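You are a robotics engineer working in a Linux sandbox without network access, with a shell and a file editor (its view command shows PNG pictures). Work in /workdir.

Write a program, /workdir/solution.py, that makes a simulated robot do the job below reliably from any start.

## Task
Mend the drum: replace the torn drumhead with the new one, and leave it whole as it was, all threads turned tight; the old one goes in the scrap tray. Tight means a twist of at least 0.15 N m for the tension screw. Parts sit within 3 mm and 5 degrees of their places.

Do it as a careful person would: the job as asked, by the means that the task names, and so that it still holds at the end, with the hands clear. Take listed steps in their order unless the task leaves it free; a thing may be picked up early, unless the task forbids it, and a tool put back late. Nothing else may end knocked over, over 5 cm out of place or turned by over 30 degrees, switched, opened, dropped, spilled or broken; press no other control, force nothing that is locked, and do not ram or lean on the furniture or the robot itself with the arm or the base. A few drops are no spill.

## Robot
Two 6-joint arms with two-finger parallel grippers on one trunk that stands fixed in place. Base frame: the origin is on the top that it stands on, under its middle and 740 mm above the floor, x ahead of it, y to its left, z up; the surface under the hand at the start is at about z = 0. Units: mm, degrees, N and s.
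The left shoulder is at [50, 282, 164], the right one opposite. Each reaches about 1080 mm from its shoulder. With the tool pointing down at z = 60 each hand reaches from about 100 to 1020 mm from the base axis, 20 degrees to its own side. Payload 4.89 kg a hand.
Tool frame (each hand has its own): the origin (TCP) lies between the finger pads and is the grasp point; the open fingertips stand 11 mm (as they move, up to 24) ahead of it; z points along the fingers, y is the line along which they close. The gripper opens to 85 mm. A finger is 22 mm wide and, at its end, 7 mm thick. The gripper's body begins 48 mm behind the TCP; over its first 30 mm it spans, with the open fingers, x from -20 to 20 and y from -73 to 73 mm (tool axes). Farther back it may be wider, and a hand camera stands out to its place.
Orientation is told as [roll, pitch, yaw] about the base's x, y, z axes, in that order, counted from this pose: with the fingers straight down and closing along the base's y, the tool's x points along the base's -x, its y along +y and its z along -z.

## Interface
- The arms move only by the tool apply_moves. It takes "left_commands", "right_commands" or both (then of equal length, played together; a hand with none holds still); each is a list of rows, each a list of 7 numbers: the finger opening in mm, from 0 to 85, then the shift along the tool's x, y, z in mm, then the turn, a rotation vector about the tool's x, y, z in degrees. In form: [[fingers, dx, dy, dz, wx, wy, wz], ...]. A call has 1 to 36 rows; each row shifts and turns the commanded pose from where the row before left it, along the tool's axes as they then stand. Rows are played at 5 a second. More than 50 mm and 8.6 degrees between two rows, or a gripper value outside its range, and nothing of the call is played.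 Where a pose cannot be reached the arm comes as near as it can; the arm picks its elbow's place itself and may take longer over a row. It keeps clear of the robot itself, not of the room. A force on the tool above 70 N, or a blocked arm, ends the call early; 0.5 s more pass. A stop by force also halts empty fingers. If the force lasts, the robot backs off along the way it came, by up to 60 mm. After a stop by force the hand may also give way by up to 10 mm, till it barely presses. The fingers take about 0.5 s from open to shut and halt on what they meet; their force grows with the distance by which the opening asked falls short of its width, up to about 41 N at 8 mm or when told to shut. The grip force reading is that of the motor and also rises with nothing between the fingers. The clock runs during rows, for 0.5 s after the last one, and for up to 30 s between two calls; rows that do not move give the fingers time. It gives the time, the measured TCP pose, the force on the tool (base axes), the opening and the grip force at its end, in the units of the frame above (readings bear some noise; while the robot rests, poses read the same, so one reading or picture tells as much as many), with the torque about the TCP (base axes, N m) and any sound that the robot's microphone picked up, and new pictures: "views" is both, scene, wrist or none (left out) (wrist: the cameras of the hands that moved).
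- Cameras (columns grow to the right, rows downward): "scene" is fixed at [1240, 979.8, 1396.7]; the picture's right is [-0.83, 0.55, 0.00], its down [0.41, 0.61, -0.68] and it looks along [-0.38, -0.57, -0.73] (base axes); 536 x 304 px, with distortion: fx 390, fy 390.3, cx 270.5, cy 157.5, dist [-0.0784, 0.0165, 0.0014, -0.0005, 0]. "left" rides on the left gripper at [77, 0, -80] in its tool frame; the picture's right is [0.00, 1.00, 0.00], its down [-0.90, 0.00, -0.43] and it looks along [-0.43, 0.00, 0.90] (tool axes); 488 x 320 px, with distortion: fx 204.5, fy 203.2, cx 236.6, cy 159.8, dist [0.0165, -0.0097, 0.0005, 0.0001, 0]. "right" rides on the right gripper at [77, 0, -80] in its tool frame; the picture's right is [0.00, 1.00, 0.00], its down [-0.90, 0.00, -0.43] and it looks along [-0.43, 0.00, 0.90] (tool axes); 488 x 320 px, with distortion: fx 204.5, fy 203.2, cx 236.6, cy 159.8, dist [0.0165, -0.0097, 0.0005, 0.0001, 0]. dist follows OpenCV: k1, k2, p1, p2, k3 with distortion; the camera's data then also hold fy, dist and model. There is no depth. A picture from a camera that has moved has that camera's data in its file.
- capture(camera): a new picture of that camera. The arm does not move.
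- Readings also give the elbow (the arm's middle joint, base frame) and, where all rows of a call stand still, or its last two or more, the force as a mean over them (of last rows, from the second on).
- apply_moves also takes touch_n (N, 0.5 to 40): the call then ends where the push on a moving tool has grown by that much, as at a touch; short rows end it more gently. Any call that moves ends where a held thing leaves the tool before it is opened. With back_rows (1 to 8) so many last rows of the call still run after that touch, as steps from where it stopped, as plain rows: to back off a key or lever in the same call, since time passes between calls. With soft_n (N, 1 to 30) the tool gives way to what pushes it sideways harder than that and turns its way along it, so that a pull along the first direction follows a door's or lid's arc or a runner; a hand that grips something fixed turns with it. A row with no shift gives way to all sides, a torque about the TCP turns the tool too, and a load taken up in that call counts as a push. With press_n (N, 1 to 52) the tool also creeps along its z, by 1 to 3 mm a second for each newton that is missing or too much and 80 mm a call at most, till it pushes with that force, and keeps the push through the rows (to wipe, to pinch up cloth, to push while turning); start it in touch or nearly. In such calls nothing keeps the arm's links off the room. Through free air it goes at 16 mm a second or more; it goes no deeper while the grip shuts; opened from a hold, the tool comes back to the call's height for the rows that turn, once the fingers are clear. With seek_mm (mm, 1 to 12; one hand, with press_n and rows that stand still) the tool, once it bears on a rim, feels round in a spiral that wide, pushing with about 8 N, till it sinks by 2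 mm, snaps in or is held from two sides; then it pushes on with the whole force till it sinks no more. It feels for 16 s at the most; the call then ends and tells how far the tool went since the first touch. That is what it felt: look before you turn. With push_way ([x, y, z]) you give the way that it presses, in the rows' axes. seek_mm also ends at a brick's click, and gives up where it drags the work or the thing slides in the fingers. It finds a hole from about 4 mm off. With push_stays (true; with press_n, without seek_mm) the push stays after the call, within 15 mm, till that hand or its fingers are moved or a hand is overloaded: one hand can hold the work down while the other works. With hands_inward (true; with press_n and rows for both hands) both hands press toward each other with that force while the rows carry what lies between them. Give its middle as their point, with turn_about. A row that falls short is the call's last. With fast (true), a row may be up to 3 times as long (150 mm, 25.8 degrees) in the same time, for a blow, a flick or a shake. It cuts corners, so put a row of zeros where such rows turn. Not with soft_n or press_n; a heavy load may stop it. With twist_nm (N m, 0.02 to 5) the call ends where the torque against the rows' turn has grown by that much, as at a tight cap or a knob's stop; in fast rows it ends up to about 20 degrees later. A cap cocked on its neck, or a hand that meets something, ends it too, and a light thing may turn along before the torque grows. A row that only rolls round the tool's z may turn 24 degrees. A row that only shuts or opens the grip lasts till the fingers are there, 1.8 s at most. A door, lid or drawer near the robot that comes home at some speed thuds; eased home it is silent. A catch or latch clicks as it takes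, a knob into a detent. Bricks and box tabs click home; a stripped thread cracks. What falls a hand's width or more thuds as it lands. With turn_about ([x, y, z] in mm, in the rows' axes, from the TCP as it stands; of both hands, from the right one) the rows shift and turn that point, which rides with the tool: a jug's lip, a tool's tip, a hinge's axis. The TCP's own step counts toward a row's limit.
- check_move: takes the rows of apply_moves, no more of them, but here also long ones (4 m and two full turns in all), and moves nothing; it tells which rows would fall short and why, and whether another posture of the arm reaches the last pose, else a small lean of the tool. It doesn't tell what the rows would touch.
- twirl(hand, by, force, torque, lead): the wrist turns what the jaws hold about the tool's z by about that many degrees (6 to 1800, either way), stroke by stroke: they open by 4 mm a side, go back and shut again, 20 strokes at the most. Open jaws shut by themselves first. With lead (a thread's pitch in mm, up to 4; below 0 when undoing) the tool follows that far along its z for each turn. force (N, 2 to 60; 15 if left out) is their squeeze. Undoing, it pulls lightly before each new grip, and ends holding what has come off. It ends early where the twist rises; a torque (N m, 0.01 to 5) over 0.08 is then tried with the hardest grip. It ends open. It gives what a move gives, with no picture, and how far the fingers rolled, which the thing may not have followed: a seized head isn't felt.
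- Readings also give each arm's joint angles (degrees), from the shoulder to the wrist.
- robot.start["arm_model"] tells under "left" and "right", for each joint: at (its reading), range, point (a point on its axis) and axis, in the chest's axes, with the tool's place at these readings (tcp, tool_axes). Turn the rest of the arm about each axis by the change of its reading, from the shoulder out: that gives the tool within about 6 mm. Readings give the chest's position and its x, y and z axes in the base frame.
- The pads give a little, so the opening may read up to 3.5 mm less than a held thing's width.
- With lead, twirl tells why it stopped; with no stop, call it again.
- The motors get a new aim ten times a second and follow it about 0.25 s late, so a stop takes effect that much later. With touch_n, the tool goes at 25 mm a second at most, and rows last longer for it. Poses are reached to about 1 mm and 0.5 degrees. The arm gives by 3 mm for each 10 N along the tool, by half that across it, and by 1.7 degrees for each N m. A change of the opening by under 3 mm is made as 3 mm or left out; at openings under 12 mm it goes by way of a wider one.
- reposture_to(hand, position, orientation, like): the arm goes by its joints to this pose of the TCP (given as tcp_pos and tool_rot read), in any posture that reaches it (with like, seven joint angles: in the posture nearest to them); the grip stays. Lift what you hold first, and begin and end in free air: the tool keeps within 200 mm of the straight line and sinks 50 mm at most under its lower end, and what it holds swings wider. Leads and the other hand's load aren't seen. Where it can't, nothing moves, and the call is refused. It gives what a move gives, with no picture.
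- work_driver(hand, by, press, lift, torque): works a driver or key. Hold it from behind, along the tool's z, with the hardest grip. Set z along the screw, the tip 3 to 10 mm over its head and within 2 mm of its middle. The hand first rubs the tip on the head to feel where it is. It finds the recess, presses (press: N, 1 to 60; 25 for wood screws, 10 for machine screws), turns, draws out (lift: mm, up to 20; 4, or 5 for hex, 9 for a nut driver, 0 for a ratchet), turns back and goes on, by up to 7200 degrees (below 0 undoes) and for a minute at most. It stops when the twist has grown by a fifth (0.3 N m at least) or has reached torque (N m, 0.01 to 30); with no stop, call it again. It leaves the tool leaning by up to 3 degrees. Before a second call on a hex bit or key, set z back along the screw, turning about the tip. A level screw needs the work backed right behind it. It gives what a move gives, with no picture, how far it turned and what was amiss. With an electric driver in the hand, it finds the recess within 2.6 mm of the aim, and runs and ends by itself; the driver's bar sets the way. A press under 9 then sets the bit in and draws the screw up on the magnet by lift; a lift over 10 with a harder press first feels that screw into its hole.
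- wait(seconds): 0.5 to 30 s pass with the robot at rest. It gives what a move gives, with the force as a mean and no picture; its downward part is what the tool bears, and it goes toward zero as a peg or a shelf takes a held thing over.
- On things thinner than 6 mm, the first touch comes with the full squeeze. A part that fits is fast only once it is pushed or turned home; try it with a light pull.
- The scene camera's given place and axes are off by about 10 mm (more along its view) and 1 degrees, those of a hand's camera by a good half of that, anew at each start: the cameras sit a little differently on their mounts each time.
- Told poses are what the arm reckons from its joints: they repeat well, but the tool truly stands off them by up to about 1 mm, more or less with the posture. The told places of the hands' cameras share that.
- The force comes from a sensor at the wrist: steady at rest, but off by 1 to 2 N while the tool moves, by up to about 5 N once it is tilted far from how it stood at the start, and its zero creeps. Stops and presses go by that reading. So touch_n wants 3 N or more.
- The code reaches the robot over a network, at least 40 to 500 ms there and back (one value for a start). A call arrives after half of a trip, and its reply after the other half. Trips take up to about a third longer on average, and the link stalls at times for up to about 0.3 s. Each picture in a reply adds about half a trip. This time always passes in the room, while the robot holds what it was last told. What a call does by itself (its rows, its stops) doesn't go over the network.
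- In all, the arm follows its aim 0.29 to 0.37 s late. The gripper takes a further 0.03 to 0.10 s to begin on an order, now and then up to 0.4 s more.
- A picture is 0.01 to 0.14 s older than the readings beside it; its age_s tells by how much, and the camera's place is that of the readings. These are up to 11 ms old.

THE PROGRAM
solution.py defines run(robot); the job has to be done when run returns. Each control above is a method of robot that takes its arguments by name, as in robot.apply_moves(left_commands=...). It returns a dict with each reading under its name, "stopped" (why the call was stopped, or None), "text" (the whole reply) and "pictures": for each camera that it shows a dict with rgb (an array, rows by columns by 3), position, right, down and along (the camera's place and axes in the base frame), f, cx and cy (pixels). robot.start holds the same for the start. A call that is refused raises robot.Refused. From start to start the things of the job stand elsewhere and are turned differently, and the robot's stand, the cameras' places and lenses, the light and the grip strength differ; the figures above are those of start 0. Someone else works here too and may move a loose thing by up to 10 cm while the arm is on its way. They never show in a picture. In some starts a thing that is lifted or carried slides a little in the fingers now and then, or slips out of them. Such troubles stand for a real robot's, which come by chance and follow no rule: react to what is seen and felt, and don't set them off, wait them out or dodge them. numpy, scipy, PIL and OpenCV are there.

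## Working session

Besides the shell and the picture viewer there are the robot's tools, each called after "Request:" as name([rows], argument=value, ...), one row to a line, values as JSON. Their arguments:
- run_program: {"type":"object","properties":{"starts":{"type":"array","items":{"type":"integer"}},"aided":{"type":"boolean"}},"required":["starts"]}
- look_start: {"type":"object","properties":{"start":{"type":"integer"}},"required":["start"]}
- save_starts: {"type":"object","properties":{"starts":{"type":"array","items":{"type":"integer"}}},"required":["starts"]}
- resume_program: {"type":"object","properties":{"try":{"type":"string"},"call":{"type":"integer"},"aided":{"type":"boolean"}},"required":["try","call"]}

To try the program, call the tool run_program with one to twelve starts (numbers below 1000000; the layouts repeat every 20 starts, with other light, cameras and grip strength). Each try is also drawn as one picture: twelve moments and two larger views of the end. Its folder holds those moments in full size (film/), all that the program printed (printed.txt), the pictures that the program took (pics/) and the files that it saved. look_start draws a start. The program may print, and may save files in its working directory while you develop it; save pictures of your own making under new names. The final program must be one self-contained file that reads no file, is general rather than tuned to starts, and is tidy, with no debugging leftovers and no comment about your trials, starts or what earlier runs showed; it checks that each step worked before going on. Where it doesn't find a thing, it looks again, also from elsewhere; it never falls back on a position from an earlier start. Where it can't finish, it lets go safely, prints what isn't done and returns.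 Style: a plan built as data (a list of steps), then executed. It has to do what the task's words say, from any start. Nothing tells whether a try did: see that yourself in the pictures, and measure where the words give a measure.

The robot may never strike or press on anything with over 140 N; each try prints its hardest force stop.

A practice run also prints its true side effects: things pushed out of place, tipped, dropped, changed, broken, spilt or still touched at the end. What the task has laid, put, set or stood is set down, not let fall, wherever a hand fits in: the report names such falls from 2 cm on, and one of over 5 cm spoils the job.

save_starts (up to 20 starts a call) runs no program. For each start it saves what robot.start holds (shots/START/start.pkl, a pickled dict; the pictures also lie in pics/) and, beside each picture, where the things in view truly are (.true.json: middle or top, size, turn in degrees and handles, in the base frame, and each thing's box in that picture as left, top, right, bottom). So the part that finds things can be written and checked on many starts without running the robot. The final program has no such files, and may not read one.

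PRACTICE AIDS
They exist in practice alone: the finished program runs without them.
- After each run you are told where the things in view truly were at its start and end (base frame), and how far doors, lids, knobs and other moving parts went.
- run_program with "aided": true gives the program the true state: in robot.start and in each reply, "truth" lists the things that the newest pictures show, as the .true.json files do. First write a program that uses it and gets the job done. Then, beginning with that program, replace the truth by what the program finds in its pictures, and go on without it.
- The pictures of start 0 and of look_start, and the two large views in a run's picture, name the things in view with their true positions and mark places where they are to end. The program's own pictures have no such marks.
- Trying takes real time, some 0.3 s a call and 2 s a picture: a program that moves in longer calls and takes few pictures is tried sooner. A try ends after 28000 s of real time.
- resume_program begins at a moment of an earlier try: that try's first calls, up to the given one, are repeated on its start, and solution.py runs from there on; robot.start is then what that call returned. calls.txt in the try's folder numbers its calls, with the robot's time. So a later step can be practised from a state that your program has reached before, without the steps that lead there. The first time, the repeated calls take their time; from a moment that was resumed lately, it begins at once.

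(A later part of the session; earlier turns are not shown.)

```bash
cd /workdir && sed -n 431,840p src/f_job.py
```

```text
                self.approach(arm, raised(p, p[2] + SCREW_LENGTH))
                arm.go(raised(p, p[2] - 4), step=GENTLY, touch_n=4)
                arm.fingers(arm.opening + 14)
                self.screws[k] = "astray"
                return
        raise Trouble("there is no free place for the screw")

    # ------------------------------------------------------------ putting screws in

    def put_in_screw(self, k):
        self.take_out_screw(k)
        j = self.hole_of[k]

        def room(arm):
            return min(self.upright_room(arm, self.lug(k), SCREW_GRIP), self.upright_room(arm, self.hole(j), PARKED_TOP), 30.0)

        arm, straight = max(self.arms, key=room), hanging_tip(0)
        self.measure(arm, "stand", self.hole_pose(arm, j, TUBE_TOP, straight)[5])
        self.holder, self.screws[k], self.tip = arm, "astray", None
        self.approach(arm, self.hole_pose(arm, j, PARKED_TOP - SCREW_LENGTH, straight), SCREW_OPENING)
        self.grip_screw(arm)
        self.screws[k] = "hand"
        arm.shift([0, 0, 45], step=10)
        self.start_screw(arm, k)

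    def find_shell(self, arm):
        """The place of the shell under the hoop: by its screws, or else by how the hoop was laid on it."""
        view = self.measure(arm, "drum")
        shell = self.places["drum"] + self.hoop_offset
        heads = [SCREW.put(LUGS[k], self.tops[k]) for k, where in self.screws.items() if where == "drum"]
        return refine([view], sum(heads, Shape(period=90)), shell)[0] if len(heads) > 1 else shell

    def start_screw(self, arm, k):
        """Bring the held screw through its ear into its lug, and turn it in by one turn."""
        self.tip = self.find_tip(arm)
        if self.tip is None or lean_of(self.tip):
            raise Trouble("the screw hangs askew in the fingers")
        lug = spot(self.find_shell(arm), LUGS[k])
        yaw = arm.mid_yaw(lug) + STROKE / 2
        self.approach(arm, tip_pose(self.tip, at(self.lug(k), EAR_TOP + 14), yaw - 60))
        unloaded = arm.rest()
        lug += self.feel_in(arm, self.lug(k), LUG_TOP + 14, 4)
        through_ear = arm.aim
        if not any(self.try_thread(arm, lug + offset, yaw - 60, unloaded) for offset in ROUND_ABOUT[:7]):
            arm.go(through_ear, step=3)
            self.tip = None
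            raise Trouble("the screw does not find its thread")
        self.screws[k], self.tops[k] = "drum", LOOSE_TOP
        unloaded = self.regrip(arm, pose(at(point_of(arm.pose, self.tip), SCREW_GRIP), yaw))
        self.turn(arm, k, -STROKE, twist_nm=0.1)
        if not self.holds_fast(arm, unloaded):
            self.screws[k], self.tip = "hand", None
            raise Trouble("the screw has not taken the thread")
        arm.fingers(SCREW_OPENING)

    def try_thread(self, arm, point, yaw, unloaded):
        """Set the held screw down at a point, turn it backwards to seat it, then forwards. True if it has caught."""
        arm.go(raised(arm.aim, LUG_TOP + 6 + self.tip[2]))
        if not arm.go(tip_pose(self.tip, at(point, LUG_TOP + 6), yaw), step=1.0, touch_n=3):
            return False
        if self.touch_down(arm, point, LOOSE_TOP - SCREW_LENGTH - 2) < -2:
            return False
        for turn in (25, 50, 0):
            arm.go(tip_pose(self.tip, point_of(arm.aim, self.tip), yaw + turn), press_n=4)
            arm.trust_readings(1.0)
        return self.holds_fast(arm, unloaded)

    def run_screw_down(self, k, step=23.5, twist=0.1):
        """Turn a screw in until it bears on the hoop. Gives the hand, and the pose at which its strokes begin."""
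        arm = max(self.arms, key=lambda arm: min(self.upright_room(arm, self.lug(k), SCREW_GRIP), 30.0))
        start = self.over_screw(arm, k, -1)
        self.grip_screw(arm)
        for _ in range(10):
            if not self.turn(arm, k, -STROKE, step, twist_nm=twist):
                arm.fingers(SCREW_OPENING)
                return arm, start
            self.regrip(arm, start)
        raise Trouble("the screw turns without going down")

    def tighten_screw(self, k):
        arm, start = self.run_screw_down(k, 12.0, 0.08)
        arm.roll(start[5])
        arm.rest()
        unloaded = arm.twist
        self.grip_screw(arm)
        for _ in range(40):
            self.turn(arm, k, -2.5 if arm.twist - unloaded > 0.06 else -4.0)
            if arm.twist - unloaded > TIGHT:
                return arm.fingers(SCREW_OPENING)
        raise Trouble("the screw does not get tight")

    # ------------------------------------------------------------ the hoop

    def hoop_pose(self, arm, hold, place, z, tilt=(0.0, 0.0)):
        """The pose in which the fingers straddle the hoop's wall midway between two ears."""
        out = place[2] + hold[0]
        point = at(place, z) + turned([*tilt, 0]) @ (HOOP_WALL * heading(out) + HOOP_GRIP * UP)
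        return arm.fit(pose(point, out + hold[1], tilt))

    def hoop_room(self, arm, hold, *stations):
        """The room that a hand has for carrying the hoop from one station (place, height) to another."""
        poses = [self.hoop_pose(arm, hold, *station) for station in stations]
        room = min(self.room(arm, q, hoop_load(hold)) for p in poses for q in np.linspace(p, self.aloft(arm, p), 5))
        return room if room < 0 or self.way(arm, *poses, hoop_load(hold)) else 0.0

    def choose_hoop_hold(self, *stations):
        """The hand and the hold (where on the hoop, the tool's yaw from there) with most room, and that room."""
        holds = itertools.product(self.arms, itertools.product((45, 135, 225, 315), (90, -90)))
        choices = [(arm, hold, min(self.hoop_room(arm, hold, *stations), 25.0)) for arm, hold in holds]
        return max(choices, key=lambda choice: choice[2])

    def grip_hoop(self, arm, hold, *station):
        self.stow(self.other(arm))
        self.approach(arm, self.hoop_pose(arm, hold, *station), HOOP_OPENING)
        arm.grasp("hoop", 1.5, 8.0)

    def lift_hoop(self, arm, hold, *station):
        self.grip_hoop(arm, hold, *station)
        arm.load = hoop_load(hold)
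        self.holder, self.hold, self.hoop = arm, hold, "hand"
        arm.shift([0, 0, 30], step=5)

    def lower_hoop(self, arm, z):
        """Lower the held hoop until it rests. Gives how much higher than z that is."""
        arm.go(raised(arm.aim, z + HOOP_GRIP - 5), step=GENTLY, touch_n=5)
        return arm.pose[2] - z - HOOP_GRIP

    def free_patch(self, station):
        """A patch of the table for the hoop that looks bare, with a hand and a hold that bring it there."""
        source = station[0]
        points = [np.array([x, y, 0.0]) for x in np.arange(200, 640, 15) for y in np.arange(-600, 600, 15)]
        gaps = np.array([min(*gaps_on_table(point, self.places).values(), 130) for point in points])
        cramped = [max(0, *(290 - apart(point, arm.base) for arm in self.arms)) for point in points]
        costs = 0.2 * np.array(cramped) + 0.01 * np.array([apart(point, source) for point in points]) - gaps
        tried, seen = [], []
        for index in np.argsort(costs):
            point = points[index]
            if gaps[index] < 100 or any(apart(point, other) < 25 for other in tried):
                continue
            tried.append(point)
            for turn in (0, -45, 45, -90, 90):
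                place = at(point, source[2] + turn)
                arm, hold, room = self.choose_hoop_hold(station, (place, 0.0))
                if room > 6:
                    seen.append((clutter(self.look(arm, point, 260), point, 100), place, arm, hold))
                    break
            if len(seen) > 2 or seen and seen[-1][0] < 0.004:
                break
        if not seen:
            raise Trouble("there is no free place for the hoop")
        return min(seen, key=lambda option: option[0])[1:]

    def lay_hoop_aside(self):
        """Bring the hoop to a free patch of the table from wherever it is."""
        if self.hoop == "drum":
            self.patch, arm, hold = self.free_patch((self.places["drum"], HOOP_ON_DRUM))
            self.measure(arm, "drum")
            self.lift_hoop(arm, hold, self.places["drum"], HOOP_ON_DRUM)
        elif self.hoop == "astray":
            station = self.locate("hoop", HOOP, at(self.places["drum"], LUG_TOP - 5))
            if station[1] < 4 and np.abs(station[2]).max() < 3:
                self.hoop = "table"
            else:
                self.patch, arm, hold = self.free_patch(station)
                self.lift_hoop(arm, hold, *station)
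        if self.hoop == "hand":
            arm = self.holder
            self.approach(arm, self.hoop_pose(arm, self.hold, self.patch, 20.0))
            self.lower_hoop(arm, 0.0)
            arm.fingers(HOOP_OPENING)
            self.hoop, self.places["hoop"] = "astray", self.patch
            self.measure(arm, "hoop")
            self.hoop = "table"

    def check_hold(self, arm):
        """See from the ear under the camera how the hoop has turned in the fingers."""
        view, now = self.view(arm), arm.pose
        out = now[5] - self.hold[1]
        place = at(now[:3] - HOOP_WALL * heading(out), out - self.hold[0])
        ear = min((spot(place, lug) for lug in LUGS), key=lambda point: apart(point, view.camera()[0]))
        agreement, seen = pinpoint(view, EAR, ear, now[2] - HOOP_GRIP - 1)
        if agreement < 0.4 or abs(apart(seen, place) - apart(ear, place)) > 4:
            raise Trouble("the hoop hangs askew in the fingers")
        self.hold = self.hold[0] - wrap(bearing(seen - place) - bearing(ear - place)), self.hold[1]

    def put_hoop_back(self):
        self.lay_hoop_aside()
        arm, hold, _ = self.choose_hoop_hold((self.places["hoop"], 0.0), (self.places["drum"], HOOP_ON_DRUM))
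        view = self.measure(arm, "drum")
        head = self.places["drum"]
        shell = refine([view], (LUG_TOPS + wall(85, RIM_ON_DRUM, HOOP_ON_DRUM + 9)).repeating(90), head)[0]
        goal = at(shell + 0.3 * (head - shell), shell[2])
        self.measure(arm, "hoop")
        self.patch = self.places["hoop"]
        self.lift_hoop(arm, hold, self.patch, 0.0)
        self.travel(arm, self.hoop_pose(arm, hold, goal, HOOP_ON_DRUM))
        self.check_hold(arm)
        above = self.hoop_pose(arm, self.hold, goal, HOOP_ON_DRUM + 24)
        self.approach(arm, above)
        for offset in ROUND_ABOUT[:7]:
            arm.go(above + np.r_[offset, 0, 0, 0])
            if -4 < self.lower_hoop(arm, HOOP_ON_DRUM) < 6:
                break
            arm.go(raised(arm.aim, above[2]))
        else:
            raise Trouble("the hoop does not go down over the head")
        arm.fingers(HOOP_OPENING)
        self.hoop, self.places["hoop"] = "astray", goal
        self.find(arm, "hoop", HOOP.put([0, 0, 0], HOOP_ON_DRUM) + DOT.put([0, 0, 0], RIM_ON_DRUM))
        if max(apart(spot(self.places["hoop"], lug), spot(shell, lug)) for lug in LUGS) > 3:
            raise Trouble("the hoop's ears are not over the lugs")
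        self.hoop, self.places["drum"], self.hoop_offset = "drum", self.places["hoop"], shell - self.places["hoop"]

    # ------------------------------------------------------------ the drumheads

    def forces(self):
        self.play({arm: [arm.aim] * 3 for arm in self.arms})
        return np.array([arm.force for arm in self.arms])

    def squeeze(self, unloaded, line):
        left, right = (self.forces() - unloaded) @ heading(line)
        return (left - right) / 2

    def carry(self, start, end, turn=0.0, step=25.0, **options):
        """Move both hands as one, so that the point between them goes from start to end."""
        count = int(np.ceil(max((np.linalg.norm(end - start) + np.radians(abs(turn)) * 110) / step, abs(turn) / 5, 1)))
        paths = {arm: [] for arm in self.arms}
        for share, arm in itertools.product(np.linspace(0, 1, count + 1)[1:], self.arms):
            rot = turned([0, 0, share * turn])
            point = start + share * (end - start) + rot @ (arm.aim[:3] - start)
            paths[arm].append(pose_from(point, rot @ axes(arm.aim), arm.aim[5] + share * turn))
        return self.play(paths, **options)

    def spread(self, line, by):
        self.together({arm: arm.aim + np.r_[-arm.side * by * heading(line), 0, 0, 0] for arm in self.arms}, step=2.0)

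    def lift_head(self, point, line, slants):
        """Take a drumhead's rim between the two hands and lift it."""
        poses = {arm: arm.fit(clasp_pose(arm, point, point[2], line, slants[arm], 8.0)) for arm in self.arms}
        self.stow(self.left)
        for arm in (self.right, self.left):
            self.travel(arm, poses[arm], CLASP_OPENING)
        if not self.together(poses, touch_n=GUARD):
            raise Trouble("a hand met something beside the drumhead")
        for arm in self.arms:
            arm.settle(poses[arm])
        unloaded = self.forces()
        self.spread(line, -9.5)
        for _ in range(8):
            if self.squeeze(unloaded, line) > 7:
                break
            self.spread(line, -1.0)
        else:
            raise Trouble("the drumhead is not between the hands")
        self.carry(point, at(point, CARRY_HEIGHT), step=8)
        if self.squeeze(unloaded, line) < 3:
            raise Trouble("the drumhead has left the hands")

    def release_head(self, line):
        self.spread(line, 8.0)
        self.together({arm: self.aloft(arm, arm.aim) for arm in self.arms}, step=20)
        for arm in self.arms:
            arm.trust_readings(1.0)

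    def scrap_old_head(self):
        self.measure(self.left, "tray")
        tray = self.places["tray"]
        if self.old_head == "drum":
            self.measure(self.right, "drum")
            source = at(self.places["drum"], RIM_ON_DRUM)
        else:
            source = at(*self.locate("old head", HEAD, at(self.places["new head"], RIM_ON_STAND))[:2])
        if apart(source, tray) > 20 or source[2] > TRAY_TOP:
            target = at(tray, RIM_IN_TRAY + 2)
            slants = list(itertools.product((0, 10, -10), (0, 10, -10), (0, -180)))
            first, last, slants = plan_clasp(self.arms, self.places, source, target, slants, tray[2] + 45)
            self.old_head, self.places["old head"] = "astray", at(source, 0)
            self.lift_head(source, first, slants)
            self.places["old head"] = at(tray, 0)
            self.carry(at(source, CARRY_HEIGHT), at(target, CARRY_HEIGHT), last - first)
            self.carry(at(target, CARRY_HEIGHT), target, touch_n=GUARD)
            self.release_head(last)
        self.find(self.left, "old head", HEAD.put([0, 0, 0], RIM_IN_TRAY))
        if apart(self.places["old head"], tray) > 20:
            raise Trouble("the old head does not lie in the tray")
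        self.old_head = "tray"

    def seat_new_head(self):
        if self.new_head == "stand":
            self.measure(self.right, "drum")
            self.measure(self.right, "new head")
            source = at(self.places["new head"], RIM_ON_STAND)
        else:
            source = at(*self.locate("loose head", HEAD + DOT, at(self.places["tray"], RIM_IN_TRAY))[:2])
        shell = self.places["drum"]
        target, above = at(shell, RIM_ON_DRUM), at(shell, RIM_ON_DRUM + 24)
        slants = list(itertools.product((0, 10, -10, 20, -20), (0, 10, -10), (-180,)))
        first, last, slants = plan_clasp(self.arms, self.places, source, target, slants)
        self.new_head, self.places["loose head"] = "astray", at(source, 0)
        self.lift_head(source, first, slants)
        self.places["loose head"] = at(shell, 0)
        self.carry(at(source, CARRY_HEIGHT), at(target, CARRY_HEIGHT), last - first)
        self.carry(at(target, CARRY_HEIGHT), above)
        for _ in range(3):
            agreement, _, seen = search(self.view(self.right), DOT, at(target, 0), 10, above[2])
            if agreement < 0.6 or apart(seen, target) < 0.7:
                break
            self.carry(at(seen, above[2]), above)
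        self.carry(above, at(target, RIM_ON_DRUM - 1), step=2)
        self.release_head(last)
        self.find(self.right, "loose head", (HEAD + DOT).put([0, 0, 0], RIM_ON_DRUM))
        if apart(self.places["loose head"], shell) > 3:
            raise Trouble("the new head is not centred on the shell")
        self.new_head = "drum"

    # ------------------------------------------------------------ setbacks and the end

    def clear_hands(self):
        for arm in self.arms:
            self.stow(arm)

    def recover(self):
        """After a setback, bring the hands up. They let go of all but a free part that comes along."""
        for arm in self.arms:
            arm.trust_readings(1.0)
            clear = raised(arm.aim, max(arm.aim[2], TRAVEL_HEIGHT - 30))
            carries = arm.holds and "hand" in (self.hoop, *self.screws.values())
            if not (carries and arm.go(clear, step=3, touch_n=4)):
                if arm.grip == 0:
                    arm.fingers(arm.opening + 14)
                arm.go(clear, step=20)
        if self.holder and not self.holder.holds:
            self.screws = {k: "astray" if where == "hand" else where for k, where in self.screws.items()}
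            if self.hoop == "hand":
                middle = point_of(self.holder.aim, hoop_load(self.hold).mean(axis=0))
                self.hoop, self.places["hoop"] = "astray", at(middle, self.patch[2])

    def give_up(self):
        """Set down whatever is still held, and bring the hands up."""
        self.recover()
        for arm in self.arms:
            if arm.holds:
                arm.go(raised(arm.aim, FINGERTIP + 2), step=3, touch_n=4)
                arm.fingers(arm.opening + 14)
        self.recover()


def hoop_load(hold):
    """Points round the held hoop, in the tool's axes."""
    middle = np.array([0.0, np.sign(hold[1]) * HOOP_WALL, HOOP_GRIP - 10])
    return middle + 90 * heading(np.arange(0, 360, 20))


def clutter(view, point, radius):
    """The share of a round patch of the table in which a picture shows edges."""
    offsets = np.arange(-radius - 12, radius + 13, 3.0)
    flat, covered = view.from_above(point[0] + offsets, point[1] + offsets, 0)
    inside = covered & (np.hypot(*np.meshgrid(offsets, offsets)) < radius)
    grey = np.log(flat.mean(2) + 8)
    detail = np.abs(ndimage.gaussian_filter(grey, 1) - ndimage.gaussian_filter(grey, 3))
    return (detail[inside] > 0.07).mean() if inside.mean() > 0.3 else 1.0


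CROSSWISE = (0, 2, 1, 3)
PLAN = [
    ("find the things", Job.survey),
    ("bring the drum within reach", Job.draw_drum_near),
    *((f"take out screw {k + 1}", Job.take_out_screw, k) for k in CROSSWISE),
    ("lay the hoop aside", Job.lay_hoop_aside),
    ("put the torn head in the scrap tray", Job.scrap_old_head),
    ("seat the new head", Job.seat_new_head),
    ("put the hoop back", Job.put_hoop_back),
    *((f"put in screw {k + 1}", Job.put_in_screw, k) for k in CROSSWISE),
    *((f"run screw {k + 1} down", Job.run_screw_down, k) for k in CROSSWISE),
    *((f"tighten screw {k + 1}", Job.tighten_screw, k) for k in CROSSWISE),
    ("slide the drum back", Job.slide_drum_back),
    ("clear the hands", Job.clear_hands),
]
ATTEMPTS = 5


def attempt(job, name, action, *arguments):
    """Do one step, trying again after a setback. False if it could not be done."""
    for count in range(ATTEMPTS):
        try:
            if count:
                job.recover()
            action(job, *arguments)
            return True
        except (Trouble, job.robot.Refused) as trouble:
            print(f"{name}: {trouble}")
    return False


def run(robot):
    job = Job(robot)
    for index, step in enumerate(PLAN):
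        if not attempt(job, *step):
            attempt(job, "let go", Job.give_up)
            print("Not done:", "; ".join(name for name, *_ in PLAN[index:]))
            return
    print("The drum is mended.")
```

```bash
cd /workdir && cat dev/t22.py; echo -----; cat dev/t23.py; echo -----; cat dev/vis.py; echo ----; cat res.py; echo ----; cat ed.py; echo; cat lg.py; ls runs | tail -40; ls v
```

```text
from vis import *
def J(v):
    j=Job(Rb); j.__dict__.update(v.d['state']); return j
def test(run,wide,close,fix=None):
    W=[load(f'{run}/{n}') for n in wide]; j=J(W[0])
    if fix: fix(j)
    for n in range(2,len(W)+1): print(run,n,j.stray_brass(W[:n]).tolist())
    C=[load(f'{run}/{n}') for n in close]
    print(' close',j.stray_brass(C).tolist())
    for b in j.stray_brass(C)[:1]:
      for nm,shape in(('lying',LYING_SCREW),('upended',UPENDED_SCREW)):
        place=max((search(v,shape,at(b,0),9,b[2]) for v in C),key=merit)[2]
        r=refine(C,shape,place,b[2],free_lift=True); print('  ',nm,r[:2],np.round(match(C,shape,*r),2))
import os
names=lambda r:[os.path.basename(f)[:-4] for f in sorted(glob.glob(f'/workdir/runs/{r}/v0*.pkl'))]
test('028_start34',['v0324l','v0327r','v0329r','v0340l','v0342l'],['v0344l','v0346l'])
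n=names('029_start34'); print(n[:16])
test('029_start34',n[2:5],n[10:12])
-----
from vis import *
ims=[]
L=['028_start34/v0344l','028_start34/v0346l','029_start34/v0323r','029_start34/v0320l']
for r in ('024_start30','024_start32','024_start33','024_start35','024_start36','024_start37','024_start38','024_start39'):
    fs=[f for f in sorted(glob.glob(f'/workdir/runs/{r}/v0*.pkl')) if load(f).d['step']=='put in screw 3']; L.append(fs[0])
def brass(v):
    rgb=v.rgb[:FINGER_ROW]+3
    ratio=rgb[...,2]/rgb[...,0]; grey=np.median((rgb/rgb[...,1:2])[(ratio>np.percentile(ratio,60))&(ratio<np.percentile(ratio,90))],axis=0)
    h,s,val=np.moveaxis(cv2.cvtColor((rgb/grey).astype(np.float32),cv2.COLOR_RGB2HSV),-1,0)
    return h,s,val
for n in L:
    v=load(n); h,s,val=brass(v)
    m=np.stack([255*((h>36)&(h<70)&(s>0.5)),255*((h>52)&(h<110)&(s>0.15)&(val>200)),255*((h>30)&(h<70)&(s>0.5))],-1).astype(np.uint8)
    ims.append(np.hstack([v.picture['rgb'][:FINGER_ROW,:,::-1],m]))
cv2.imwrite('/tmp/a.png',np.hstack([np.vstack(ims[:6]),np.vstack(ims[6:])]))
-----
import pickle,time,glob,sys,re
sys.path.insert(0,'/workdir')
from tools_view import mont
exec(''.join(open(f).read() for f in sorted(glob.glob('/workdir/src/[a-z]_*.py'))))
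from kin import truth
from kin2 import LY
from concurrent.futures import ProcessPoolExecutor
np.set_printoptions(precision=2,suppress=True,linewidth=170)
def load(f,mount=None):
    d=pickle.load(open(f if f.endswith('.pkl') else '/workdir/runs/'+f+'.pkl','rb')); v=View(d['pic'],d.get('mount',np.zeros(6)) if mount is None else mount); v.truth=d.get('truth'); v.d=d; return v
def tru(v,name):
    t=[t for t in v.truth if t['name']==name and 'centre' in t][0]; return np.array([*t['centre'][:2],t['yaw']],float)
TN={'drum':('small drum',45),'new head':('new drumhead',0),'stand':('screw stand',-90),'tray':('scrap tray',0)}
def tp(s,n):
    t=truth(s%20)[TN[n][0]]; return np.array([*t['centre'][:2],t['yaw']+TN[n][1]],float)
def draw(v,shapes,s=3):
    im=cv2.resize(v.picture['rgb'][...,::-1],None,fx=s,fy=s,interpolation=cv2.INTER_CUBIC)
    for sh in shapes:
        for u,ok in zip(v.project(sh.points),v.sees(sh)):
            if ok and abs(u).max()<2000: cv2.circle(im,tuple(np.round((u+.5)*s-.5).astype(int)),1,(0,255,0),-1)
    return im
STARTS=[1,3,5,6,8,9,10,11,13,17,18,19]
class Rb: start=pickle.load(open('/workdir/shots/0/start.pkl','rb'))
----
"""res.py RUN 'step' [experiment.py]: build solution.py that goes on from that step; prints the call number"""
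import sys,glob,pickle,base64,subprocess,numpy as np
run,step=sys.argv[1:3]
f=glob.glob(f'runs/{run}/state_*{step.replace(" ","_")}*.pkl'); assert len(f)==1,f
d=pickle.load(open(f[0],'rb')); name=f[0].split('state_')[1][:-4].replace('_',' ')
def plain(x):
    if isinstance(x,np.ndarray): return f'np.array({x.tolist()})'
    if isinstance(x,dict): return '{'+','.join(f'{k!r}:{plain(v)}' for k,v in x.items())+'}'
    if isinstance(x,(tuple,list)): return '('+''.join(plain(v)+',' for v in x)+')'
    if isinstance(x,np.generic): return repr(x.item())
    return repr(x)
open('v/resume.py','w').write(f'''
_init=Job.__init__
def init(self,robot):
    _init(self,robot); self.__dict__.update({plain(d['state'])})
    self.holder=getattr(self,self.holder) if self.holder else None
    for a,m in zip(self.arms,{plain(d['mounts'])}): self.mounts[a][:]=m
    robot.n={d['n']}
Job.__init__=init
PLAN=PLAN[[s[0] for s in PLAN].index({name!r}):]
''')
subprocess.run(['./mk.sh','src/dev.py','v/resume.py',*sys.argv[3:]]); print('call',d['n'])
----
def sub(f,a,b,n=1):
    f='/workdir/src/'+f; s=open(f).read(); assert s.count(a)>=1,(f,a); open(f,'w').write(s.replace(a,b) if n==0 else s.replace(a,b,n))
def span(f,a,b,new):
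    f='/workdir/src/'+f; s=open(f).read(); i=s.index(a); j=s.index(b,i); open(f,'w').write(s[:i]+new+s[j:])

import sys,re,glob
"""lg.py RUN 'step text' [from to] [-v only views/fits]"""
L=open(glob.glob(f'runs/{sys.argv[1]}/log.txt')[0]).read().split('\n')
a=[x for x in sys.argv[2:] if not x.startswith('--')]
if a and a[0]:
    i=[k for k,l in enumerate(L) if l.startswith('== STEP') and a[0] in l][0]; j=([k for k,l in enumerate(L) if l.startswith('== STEP') and k>i]+[len(L)])[0]; L=L[i:j]
if '--v' in sys.argv: L=[l for l in L if ' t=' not in l or '!!' in l]
if '--m' in sys.argv: L=[l for l in L if ' view ' not in l]
for l in L[int(a[1]) if len(a)>1 else 0:int(a[2]) if len(a)>2 else None]:
    l=re.sub(r"[\[\],'(){}]",'',l); l=re.sub(r'(\d)\.0\b',r'\1',l); l=l.replace('the torque grew by the amount asked','TWIST').replace('stopped in row','row').replace(' hand:','')
    l=re.sub(r' T (\S+) (\S+) ',' T ',l) if '--t' not in sys.argv else l
    print(l[:int(230 if ' view ' in l else 170)])
013_start0
014_start0
015_start0
016_start0
017_start0
018_start0
018_start1
018_start23
018_start8
019_start0
020_start0
021_start0
022_start0
023_start20
023_start21
023_start22
023_start23
023_start24
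023_start25
023_start26
023_start27
023_start28
023_start29
024_start30
024_start31
024_start32
024_start33
024_start34
024_start35
024_start36
024_start37
024_start38
024_start39
024_start47
024_start48
025_start30
026_start34
027_start34
028_start34
029_start34
a.png
b.png
c.png
exp_a.py
exp_drop.py
exp_err.py
exp_soft.py
o0.png
o10.png
o2.png
resume.py
src_024
src_028
```

```bash
cd /workdir/dev && python t23.py && cat ../v/exp_drop.py ../v/exp_soft.py
```

```text
def drop_all(job):
    P=job.places; S=job.robot
    spots=[at(P['drum'],230)+[20,10,0], at((P['drum']+P['stand'])/2,230)+[-90,0,0], at(P['tray'],230), at(P['stand'],180)+[30,-20,0]]
    for k,p in enumerate(spots):
        arm=job.left; job.holder=arm
        job.fetch_screw(arm,k)
        job.travel(arm,arm.fit(pose(p,arm.aim[5])))
        if p[2]<200: arm.go(raised(arm.aim,p[2]))
        arm.go(arm.aim,arm.aim,arm.aim,arm.aim,grip=40); job.screws[k]='lost'
        S.say('dropped',k,p,S.last['text'][-300:].replace('\n',' | '))
        arm.rest(); job.view(arm)
    for y in (300,100,-100):
        for x in (380,560):
            job.travel(job.left,job.left.fit(pose([x,y,330],-90)),85); job.view(job.left)
PLAN=[('drop',drop_all)]

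def soft(self,arm,k):
    self.tip=self.find_tip(arm); SPY.say('   tip',r1(self.tip))
    for off,opt,roll in [((1.8,0),dict(press_n=3,soft_n=1),0),((0,1.8),dict(press_n=4,soft_n=1),4),((-1.8,0),dict(press_n=4,soft_n=1),4),((0,-1.8),dict(press_n=4,soft_n=1),4),((0,1.8),dict(press_n=4),4),((0,-1.8),dict(press_n=4),4)]:
        lug=spot(self.find_shell(arm),LUGS[k]); yaw=arm.mid_yaw(lug)
        SPY.say('== TEST',off,opt,roll,'ear',r1(self.lug(k)),'lug',r1(lug))
        self.approach(arm,tip_pose(self.tip,at(self.lug(k),EAR_TOP+2),yaw))
        arm.go(tip_pose(self.tip,at(lug,LUG_TOP+4)+[*off,0],yaw),step=1.5)
        arm.settle(arm.aim,0.4)
        arm.rest()
        for n in range(4):
            p=point_of(arm.aim,self.tip); y=arm.aim[5]
            poses=[arm.aim+[0,0,0,0,0,roll*s] for s in (1,2,3,4,5,6,6,6)]
            self.play({arm:poses},**opt); arm.trust_readings(1.0)
            SPY.say('   tip at',r1(point_of(arm.pose,self.tip)))
        arm.go(raised(arm.aim,200),step=5)
    raise SystemExit
Job.start_screw=soft
_run2=run
def run(robot):
    try: _run2(robot)
    except SystemExit: pass
```

View /tmp/a.png

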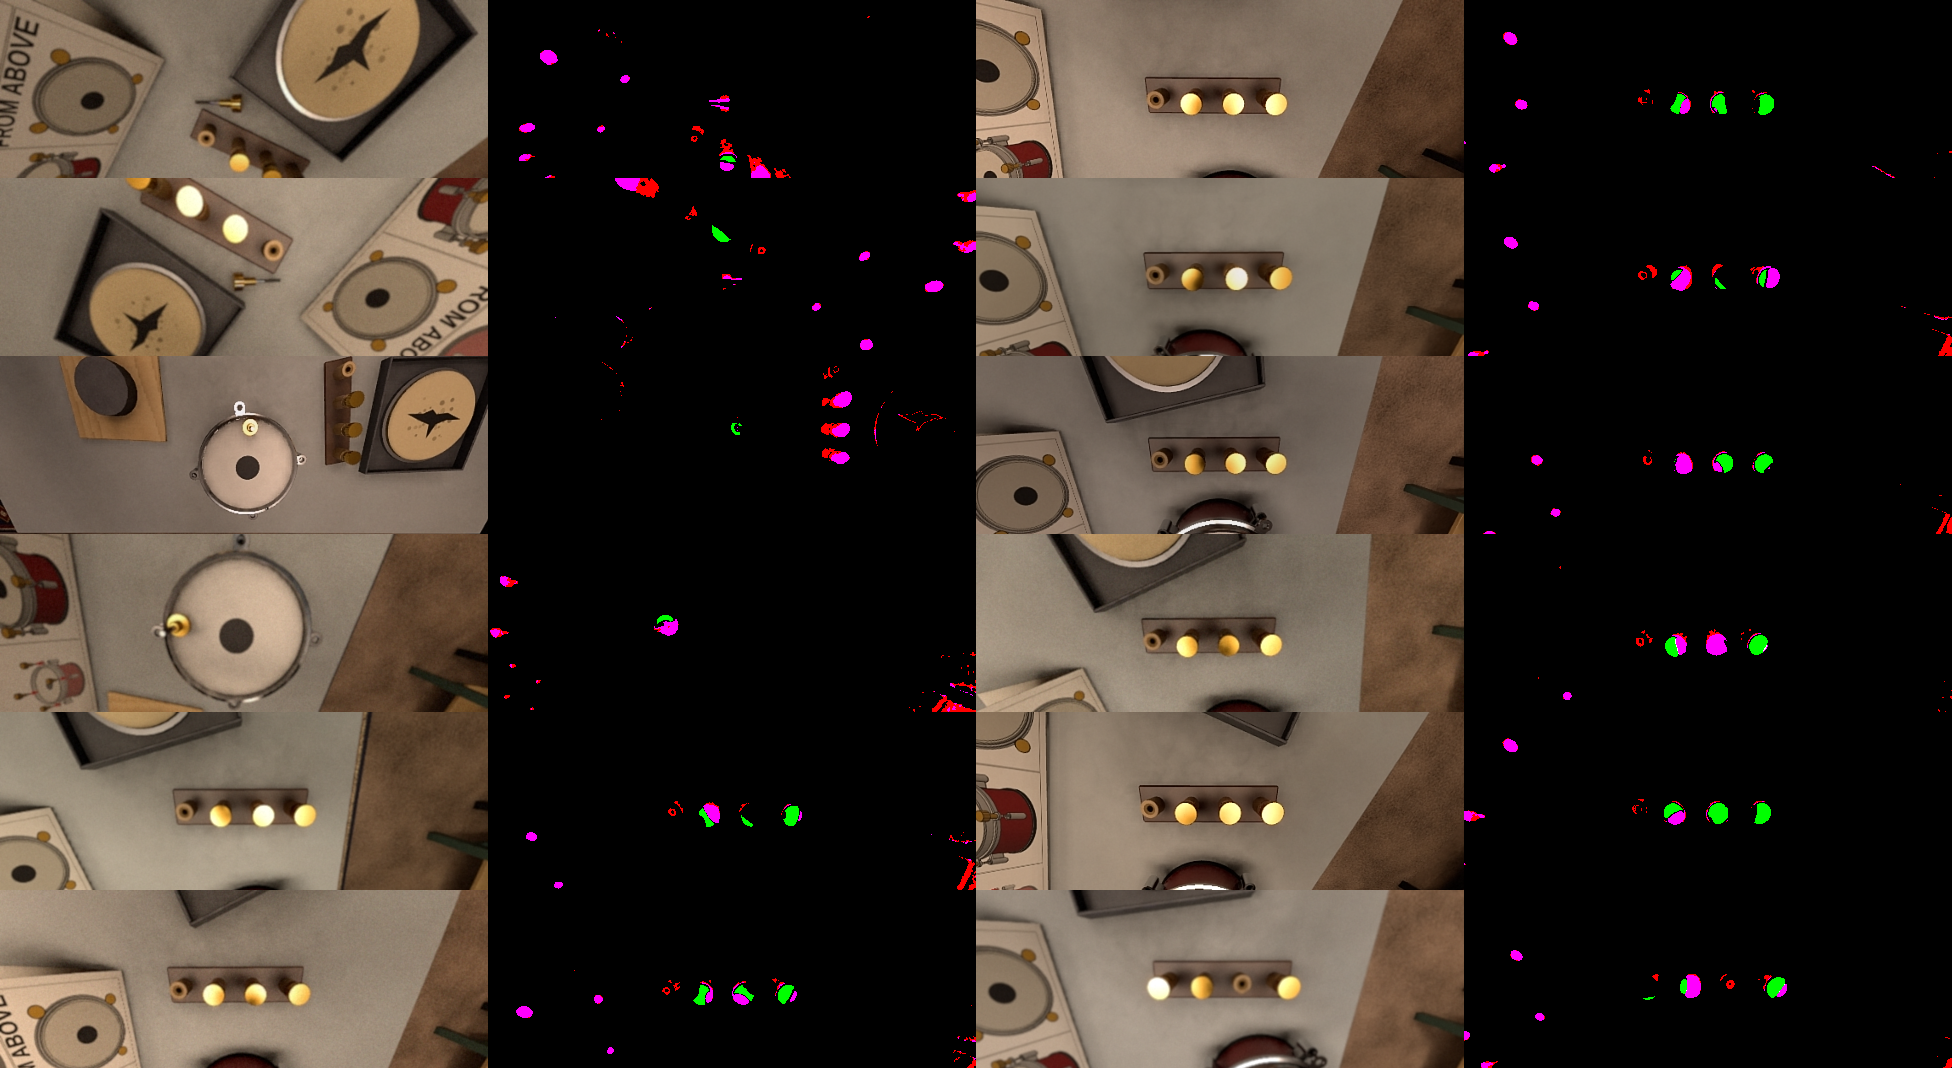

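```bash
cd /workdir && ls runs/025_start30 | head -40; grep -n "dropped\|view" runs/025_start30/log.txt | cut -c1-420 | tail -12; cat runs/025_start30/printed.txt | tail -5; ls runs/028_start34 | tr '\n' ' '; ls runs/029_start34 | tr '\n' ' '
```

```text
calls.txt
film
film.png
log.txt
pics
printed.txt
solution.py
state_drop.pkl
v0302l.pkl
v0313l.pkl
v0315l.pkl
v0323l.pkl
v0325l.pkl
v0334l.pkl
v0336l.pkl
v0345l.pkl
v0348l.pkl
v0350l.pkl
v0352l.pkl
v0354l.pkl
v0356l.pkl
v0358l.pkl
31:#325 view v0325l [('drum', [578.0, -47.0, 50.0], 102.0, 0), ('new', [577.0, -47.0, 92.0], 90.0, 0), ('hoop', [576.0, -47.0, 102.0], 103.0, 0), ('crew', [545.0, 167.0, 41.0], -49.0, 1), ('crew', [641.0, 158.0, 41.0], -33.0, 2), ('crew', [578.0, -13.0, 110.0], -127.0, 79), ('crew', [479.0, 75.0, 9.0], 5.0, 79), ('tor', [466.0, 346.0, 14.0], 103.0, 0), ('tand', [569.0, 165.0, 23.0], 85.0, 0), ('tray', [463.0, 348.0, 
40:dropped 2 [464.51900508 348.40683254 230.        ] .8 | right_grasp_force: 0.1 | right_joint angles: [-0.5, -27.9, 0.0, 102.8, 74.9, 90.0, -0.5] | right_elbow: [-138.9, -411.1, 540.0] | left joints allow a turn about the tool's z of: [70.0, -270.0] | chest position: [-0.0, 0.1, 163.9] | chest axes: [[1.0, 0.0, 0.0], [0.0, 1.0, 0.0], [0.0, 0.0, 1.0]] | heard: thud
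42:#334 view v0334l [('drum', [578.0, -47.0, 50.0], 102.0, 0), ('new', [577.0, -47.0, 92.0], 90.0, 0), ('hoop', [576.0, -47.0, 102.0], 103.0, 0), ('crew', [387.0, 255.0, 26.0], 143.0, 107), ('crew', [641.0, 158.0, 41.0], -33.0, 2), ('crew', [578.0, -13.0, 110.0], -127.0, 79), ('crew', [479.0, 75.0, 9.0], 5.0, 79), ('tor', [467.0, 348.0, 14.0], 103.0, 0), ('tray', [462.0, 347.0, 14.0], 99.0, 0), ('tand', [569.0, 165.0
44:#336 view v0336l [('drum', [578.0, -47.0, 50.0], 102.0, 0), ('new', [577.0, -47.0, 92.0], 90.0, 0), ('hoop', [576.0, -47.0, 102.0], 103.0, 0), ('crew', [387.0, 255.0, 26.0], 143.0, 107), ('crew', [641.0, 158.0, 41.0], -33.0, 2), ('crew', [578.0, -13.0, 110.0], -127.0, 79), ('crew', [479.0, 75.0, 9.0], 5.0, 79), ('tor', [467.0, 348.0, 14.0], 103.0, 0), ('tand', [569.0, 165.0, 23.0], 85.0, 0), ('tray', [462.0, 347.0
53:dropped 3 [597.98697701 144.5028201  180.        ] _opening: 24.8 | right_grasp_force: 0.0 | right_joint angles: [-0.5, -27.9, 0.0, 102.8, 74.9, 90.0, -0.5] | right_elbow: [-138.9, -411.0, 540.1] | left joints allow a turn about the tool's z of: [90.0, -250.0] | chest position: [-0.0, 0.1, 163.9] | chest axes: [[1.0, 0.0, 0.0], [0.0, 1.0, 0.0], [0.0, 0.0, 1.0]]
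55:#345 view v0345l [('drum', [578.0, -47.0, 50.0], 102.0, 0), ('new', [577.0, -47.0, 92.0], 90.0, 0), ('hoop', [576.0, -47.0, 102.0], 103.0, 0), ('crew', [387.0, 255.0, 26.0], 143.0, 107), ('crew', [640.0, 158.0, 41.0], -28.0, 2), ('crew', [578.0, -13.0, 110.0], -127.0, 79), ('crew', [479.0, 75.0, 9.0], 5.0, 79), ('tor', [467.0, 348.0, 14.0], 103.0, 0), ('tand', [569.0, 165.0, 23.0], 85.0, 0), ('tray', [462.0, 347.0
58:#348 view v0348l [('drum', [578.0, -47.0, 50.0], 102.0, 0), ('new', [577.0, -47.0, 92.0], 90.0, 0), ('hoop', [576.0, -47.0, 102.0], 103.0, 0), ('crew', [387.0, 255.0, 26.0], 143.0, 107), ('crew', [640.0, 158.0, 41.0], -28.0, 2), ('crew', [578.0, -13.0, 110.0], -127.0, 79), ('crew', [479.0, 75.0, 9.0], 5.0, 79), ('tor', [467.0, 348.0, 14.0], 103.0, 0), ('tray', [462.0, 347.0, 14.0], 99.0, 0), ('tand', [569.0, 165.0
60:#350 view v0350l [('drum', [578.0, -47.0, 50.0], 102.0, 0), ('new', [577.0, -47.0, 92.0], 90.0, 0), ('hoop', [576.0, -47.0, 102.0], 103.0, 0), ('crew', [387.0, 255.0, 26.0], 143.0, 107), ('crew', [640.0, 158.0, 41.0], -28.0, 2), ('crew', [578.0, -13.0, 110.0], -127.0, 79), ('crew', [479.0, 75.0, 9.0], 5.0, 79), ('tor', [467.0, 348.0, 14.0], 103.0, 0), ('tray', [462.0, 347.0, 14.0], 99.0, 0), ('tand', [569.0, 165.0
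62:#352 view v0352l [('drum', [578.0, -47.0, 50.0], 102.0, 0), ('new', [577.0, -47.0, 92.0], 90.0, 0), ('hoop', [576.0, -47.0, 102.0], 103.0, 0), ('crew', [387.0, 255.0, 26.0], 143.0, 107), ('crew', [640.0, 158.0, 41.0], -28.0, 2), ('crew', [578.0, -13.0, 110.0], -127.0, 79), ('crew', [479.0, 75.0, 9.0], 5.0, 79), ('tor', [467.0, 348.0, 14.0], 103.0, 0), ('tand', [569.0, 165.0, 23.0], 85.0, 0), ('tray', [462.0, 347.0
64:#354 view v0354l [('drum', [578.0, -47.0, 50.0], 102.0, 0), ('new', [577.0, -47.0, 92.0], 90.0, 0), ('hoop', [576.0, -47.0, 102.0], 103.0, 0), ('crew', [387.0, 255.0, 26.0], 143.0, 107), ('crew', [640.0, 158.0, 41.0], -28.0, 2), ('crew', [578.0, -13.0, 110.0], -127.0, 79), ('crew', [479.0, 75.0, 9.0], 5.0, 79), ('tor', [467.0, 348.0, 14.0], 103.0, 0), ('tand', [569.0, 165.0, 23.0], 85.0, 0), ('tray', [462.0, 347.0
66:#356 view v0356l [('drum', [578.0, -47.0, 50.0], 102.0, 0), ('new', [577.0, -47.0, 92.0], 90.0, 0), ('hoop', [576.0, -47.0, 102.0], 103.0, 0), ('crew', [387.0, 255.0, 26.0], 143.0, 107), ('crew', [640.0, 158.0, 41.0], -28.0, 2), ('crew', [578.0, -13.0, 110.0], -127.0, 79), ('crew', [479.0, 75.0, 9.0], 5.0, 79), ('tor', [467.0, 348.0, 14.0], 103.0, 0)]
68:#358 view v0358l [('drum', [578.0, -47.0, 50.0], 102.0, 0), ('new', [577.0, -47.0, 92.0], 90.0, 0), ('hoop', [576.0, -47.0, 102.0], 103.0, 0), ('crew', [387.0, 255.0, 26.0], 143.0, 107), ('crew', [640.0, 158.0, 41.0], -28.0, 2), ('crew', [578.0, -13.0, 110.0], -127.0, 79), ('crew', [479.0, 75.0, 9.0], 5.0, 79), ('tor', [467.0, 348.0, 14.0], 103.0, 0), ('tand', [569.0, 165.0, 23.0], 85.0, 0)]
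The drum is mended.
time 847.9 calls 358 cpu 2
calls.txt film film.png log.txt pics printed.txt solution.py state_let_go.pkl state_put_in_screw_1.pkl v0308l.pkl v0320l.pkl v0322l.pkl v0324l.pkl v0327r.pkl v0329r.pkl v0332l.pkl v0334l.pkl v0336l.pkl v0338l.pkl v0340l.pkl v0342l.pkl v0344l.pkl v0346l.pkl v0352l.pkl v0354l.pkl v0356l.pkl v0359r.pkl v0361r.pkl v0364l.pkl v0366l.pkl v0368l.pkl v0370l.pkl v0372l.pkl v0374l.pkl v0376l.pkl v0378l.pkl v0384l.pkl v0386l.pkl v0388l.pkl v0391r.pkl v0393r.pkl v0396l.pkl v0398l.pkl v0400l.pkl v0402l.pkl v0404l.pkl v0406l.pkl v0412l.pkl v0414l.pkl v0416l.pkl v0419r.pkl v0421r.pkl v0424l.pkl v0426l.pkl v0428l.pkl v0430l.pkl v0432l.pkl v0434l.pkl v0436l.pkl v0438l.pkl calls.txt film film.png log.txt pics printed.txt solution.py state_begin.pkl state_let_go.pkl state_put_in_screw_1.pkl v0318l.pkl v0320l.pkl v0323r.pkl v0325r.pkl v0327r.pkl v0330l.pkl v0332l.pkl v0334l.pkl v0336l.pkl v0338l.pkl v0341r.pkl v0343r.pkl v0346l.pkl v0348l.pkl v0350l.pkl v0352l.pkl v0354l.pkl v0356l.pkl v0358l.pkl v0361r.pkl v0363r.pkl v0365r.pkl v0367r.pkl v0369r.pkl v0371r.pkl v0373r.pkl v0375r.pkl v0377r.pkl v0379r.pkl v0382l.pkl v0384l.pkl v0386l.pkl v0388l.pkl v0397l.pkl v0399l.pkl v0401l.pkl v0403l.pkl v0405l.pkl v0407l.pkl v0410r.pkl v0412r.pkl v0415l.pkl v0417l.pkl v0419l.pkl v0421l.pkl v0423l.pkl v0425l.pkl v0427l.pkl v0429l.pkl v0431l.pkl v0433l.pkl v0435l.pkl v0438r.pkl v0440r.pkl v0447l.pkl v0449l.pkl v0452r.pkl v0454r.pkl v0456r.pkl v0458r.pkl v0460r.pkl v0462r.pkl v0464r.pkl v0467l.pkl v0469l.pkl v0471l.pkl v0473l.pkl v0475l.pkl v0477l.pkl v0479l.pkl v0481l.pkl v0483l.pkl v0485l.pkl v0487l.pkl v0489l.pkl v0492r.pkl v0494r.pkl v0496r.pkl v0498r.pkl v0500r.pkl v0502r.pkl v0515l.pkl v0517l.pkl v0519l.pkl v0521l.pkl v0523l.pkl v0525l.pkl v0527l.pkl v0530r.pkl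 v0532r.pkl v0535l.pkl v0537l.pkl v0539l.pkl v0541l.pkl v0543l.pkl v0545l.pkl v0547l.pkl v0549l.pkl v0551l.pkl v0553l.pkl v0555l.pkl v0557l.pkl v0559l.pkl v0561l.pkl v0563l.pkl v0565l.pkl v0568r.pkl v0570r.pkl v0581l.pkl v0583l.pkl v0586r.pkl v0588r.pkl v0591l.pkl v0593l.pkl v0596r.pkl v0599l.pkl v0601l.pkl v0603l.pkl v0606r.pkl v0608r.pkl v0611l.pkl v0613l.pkl v0615l.pkl v0617l.pkl v0619l.pkl v0621l.pkl v0623l.pkl v0625l.pkl v0627l.pkl v0629l.pkl v0631l.pkl v0634r.pkl v0637l.pkl 
```

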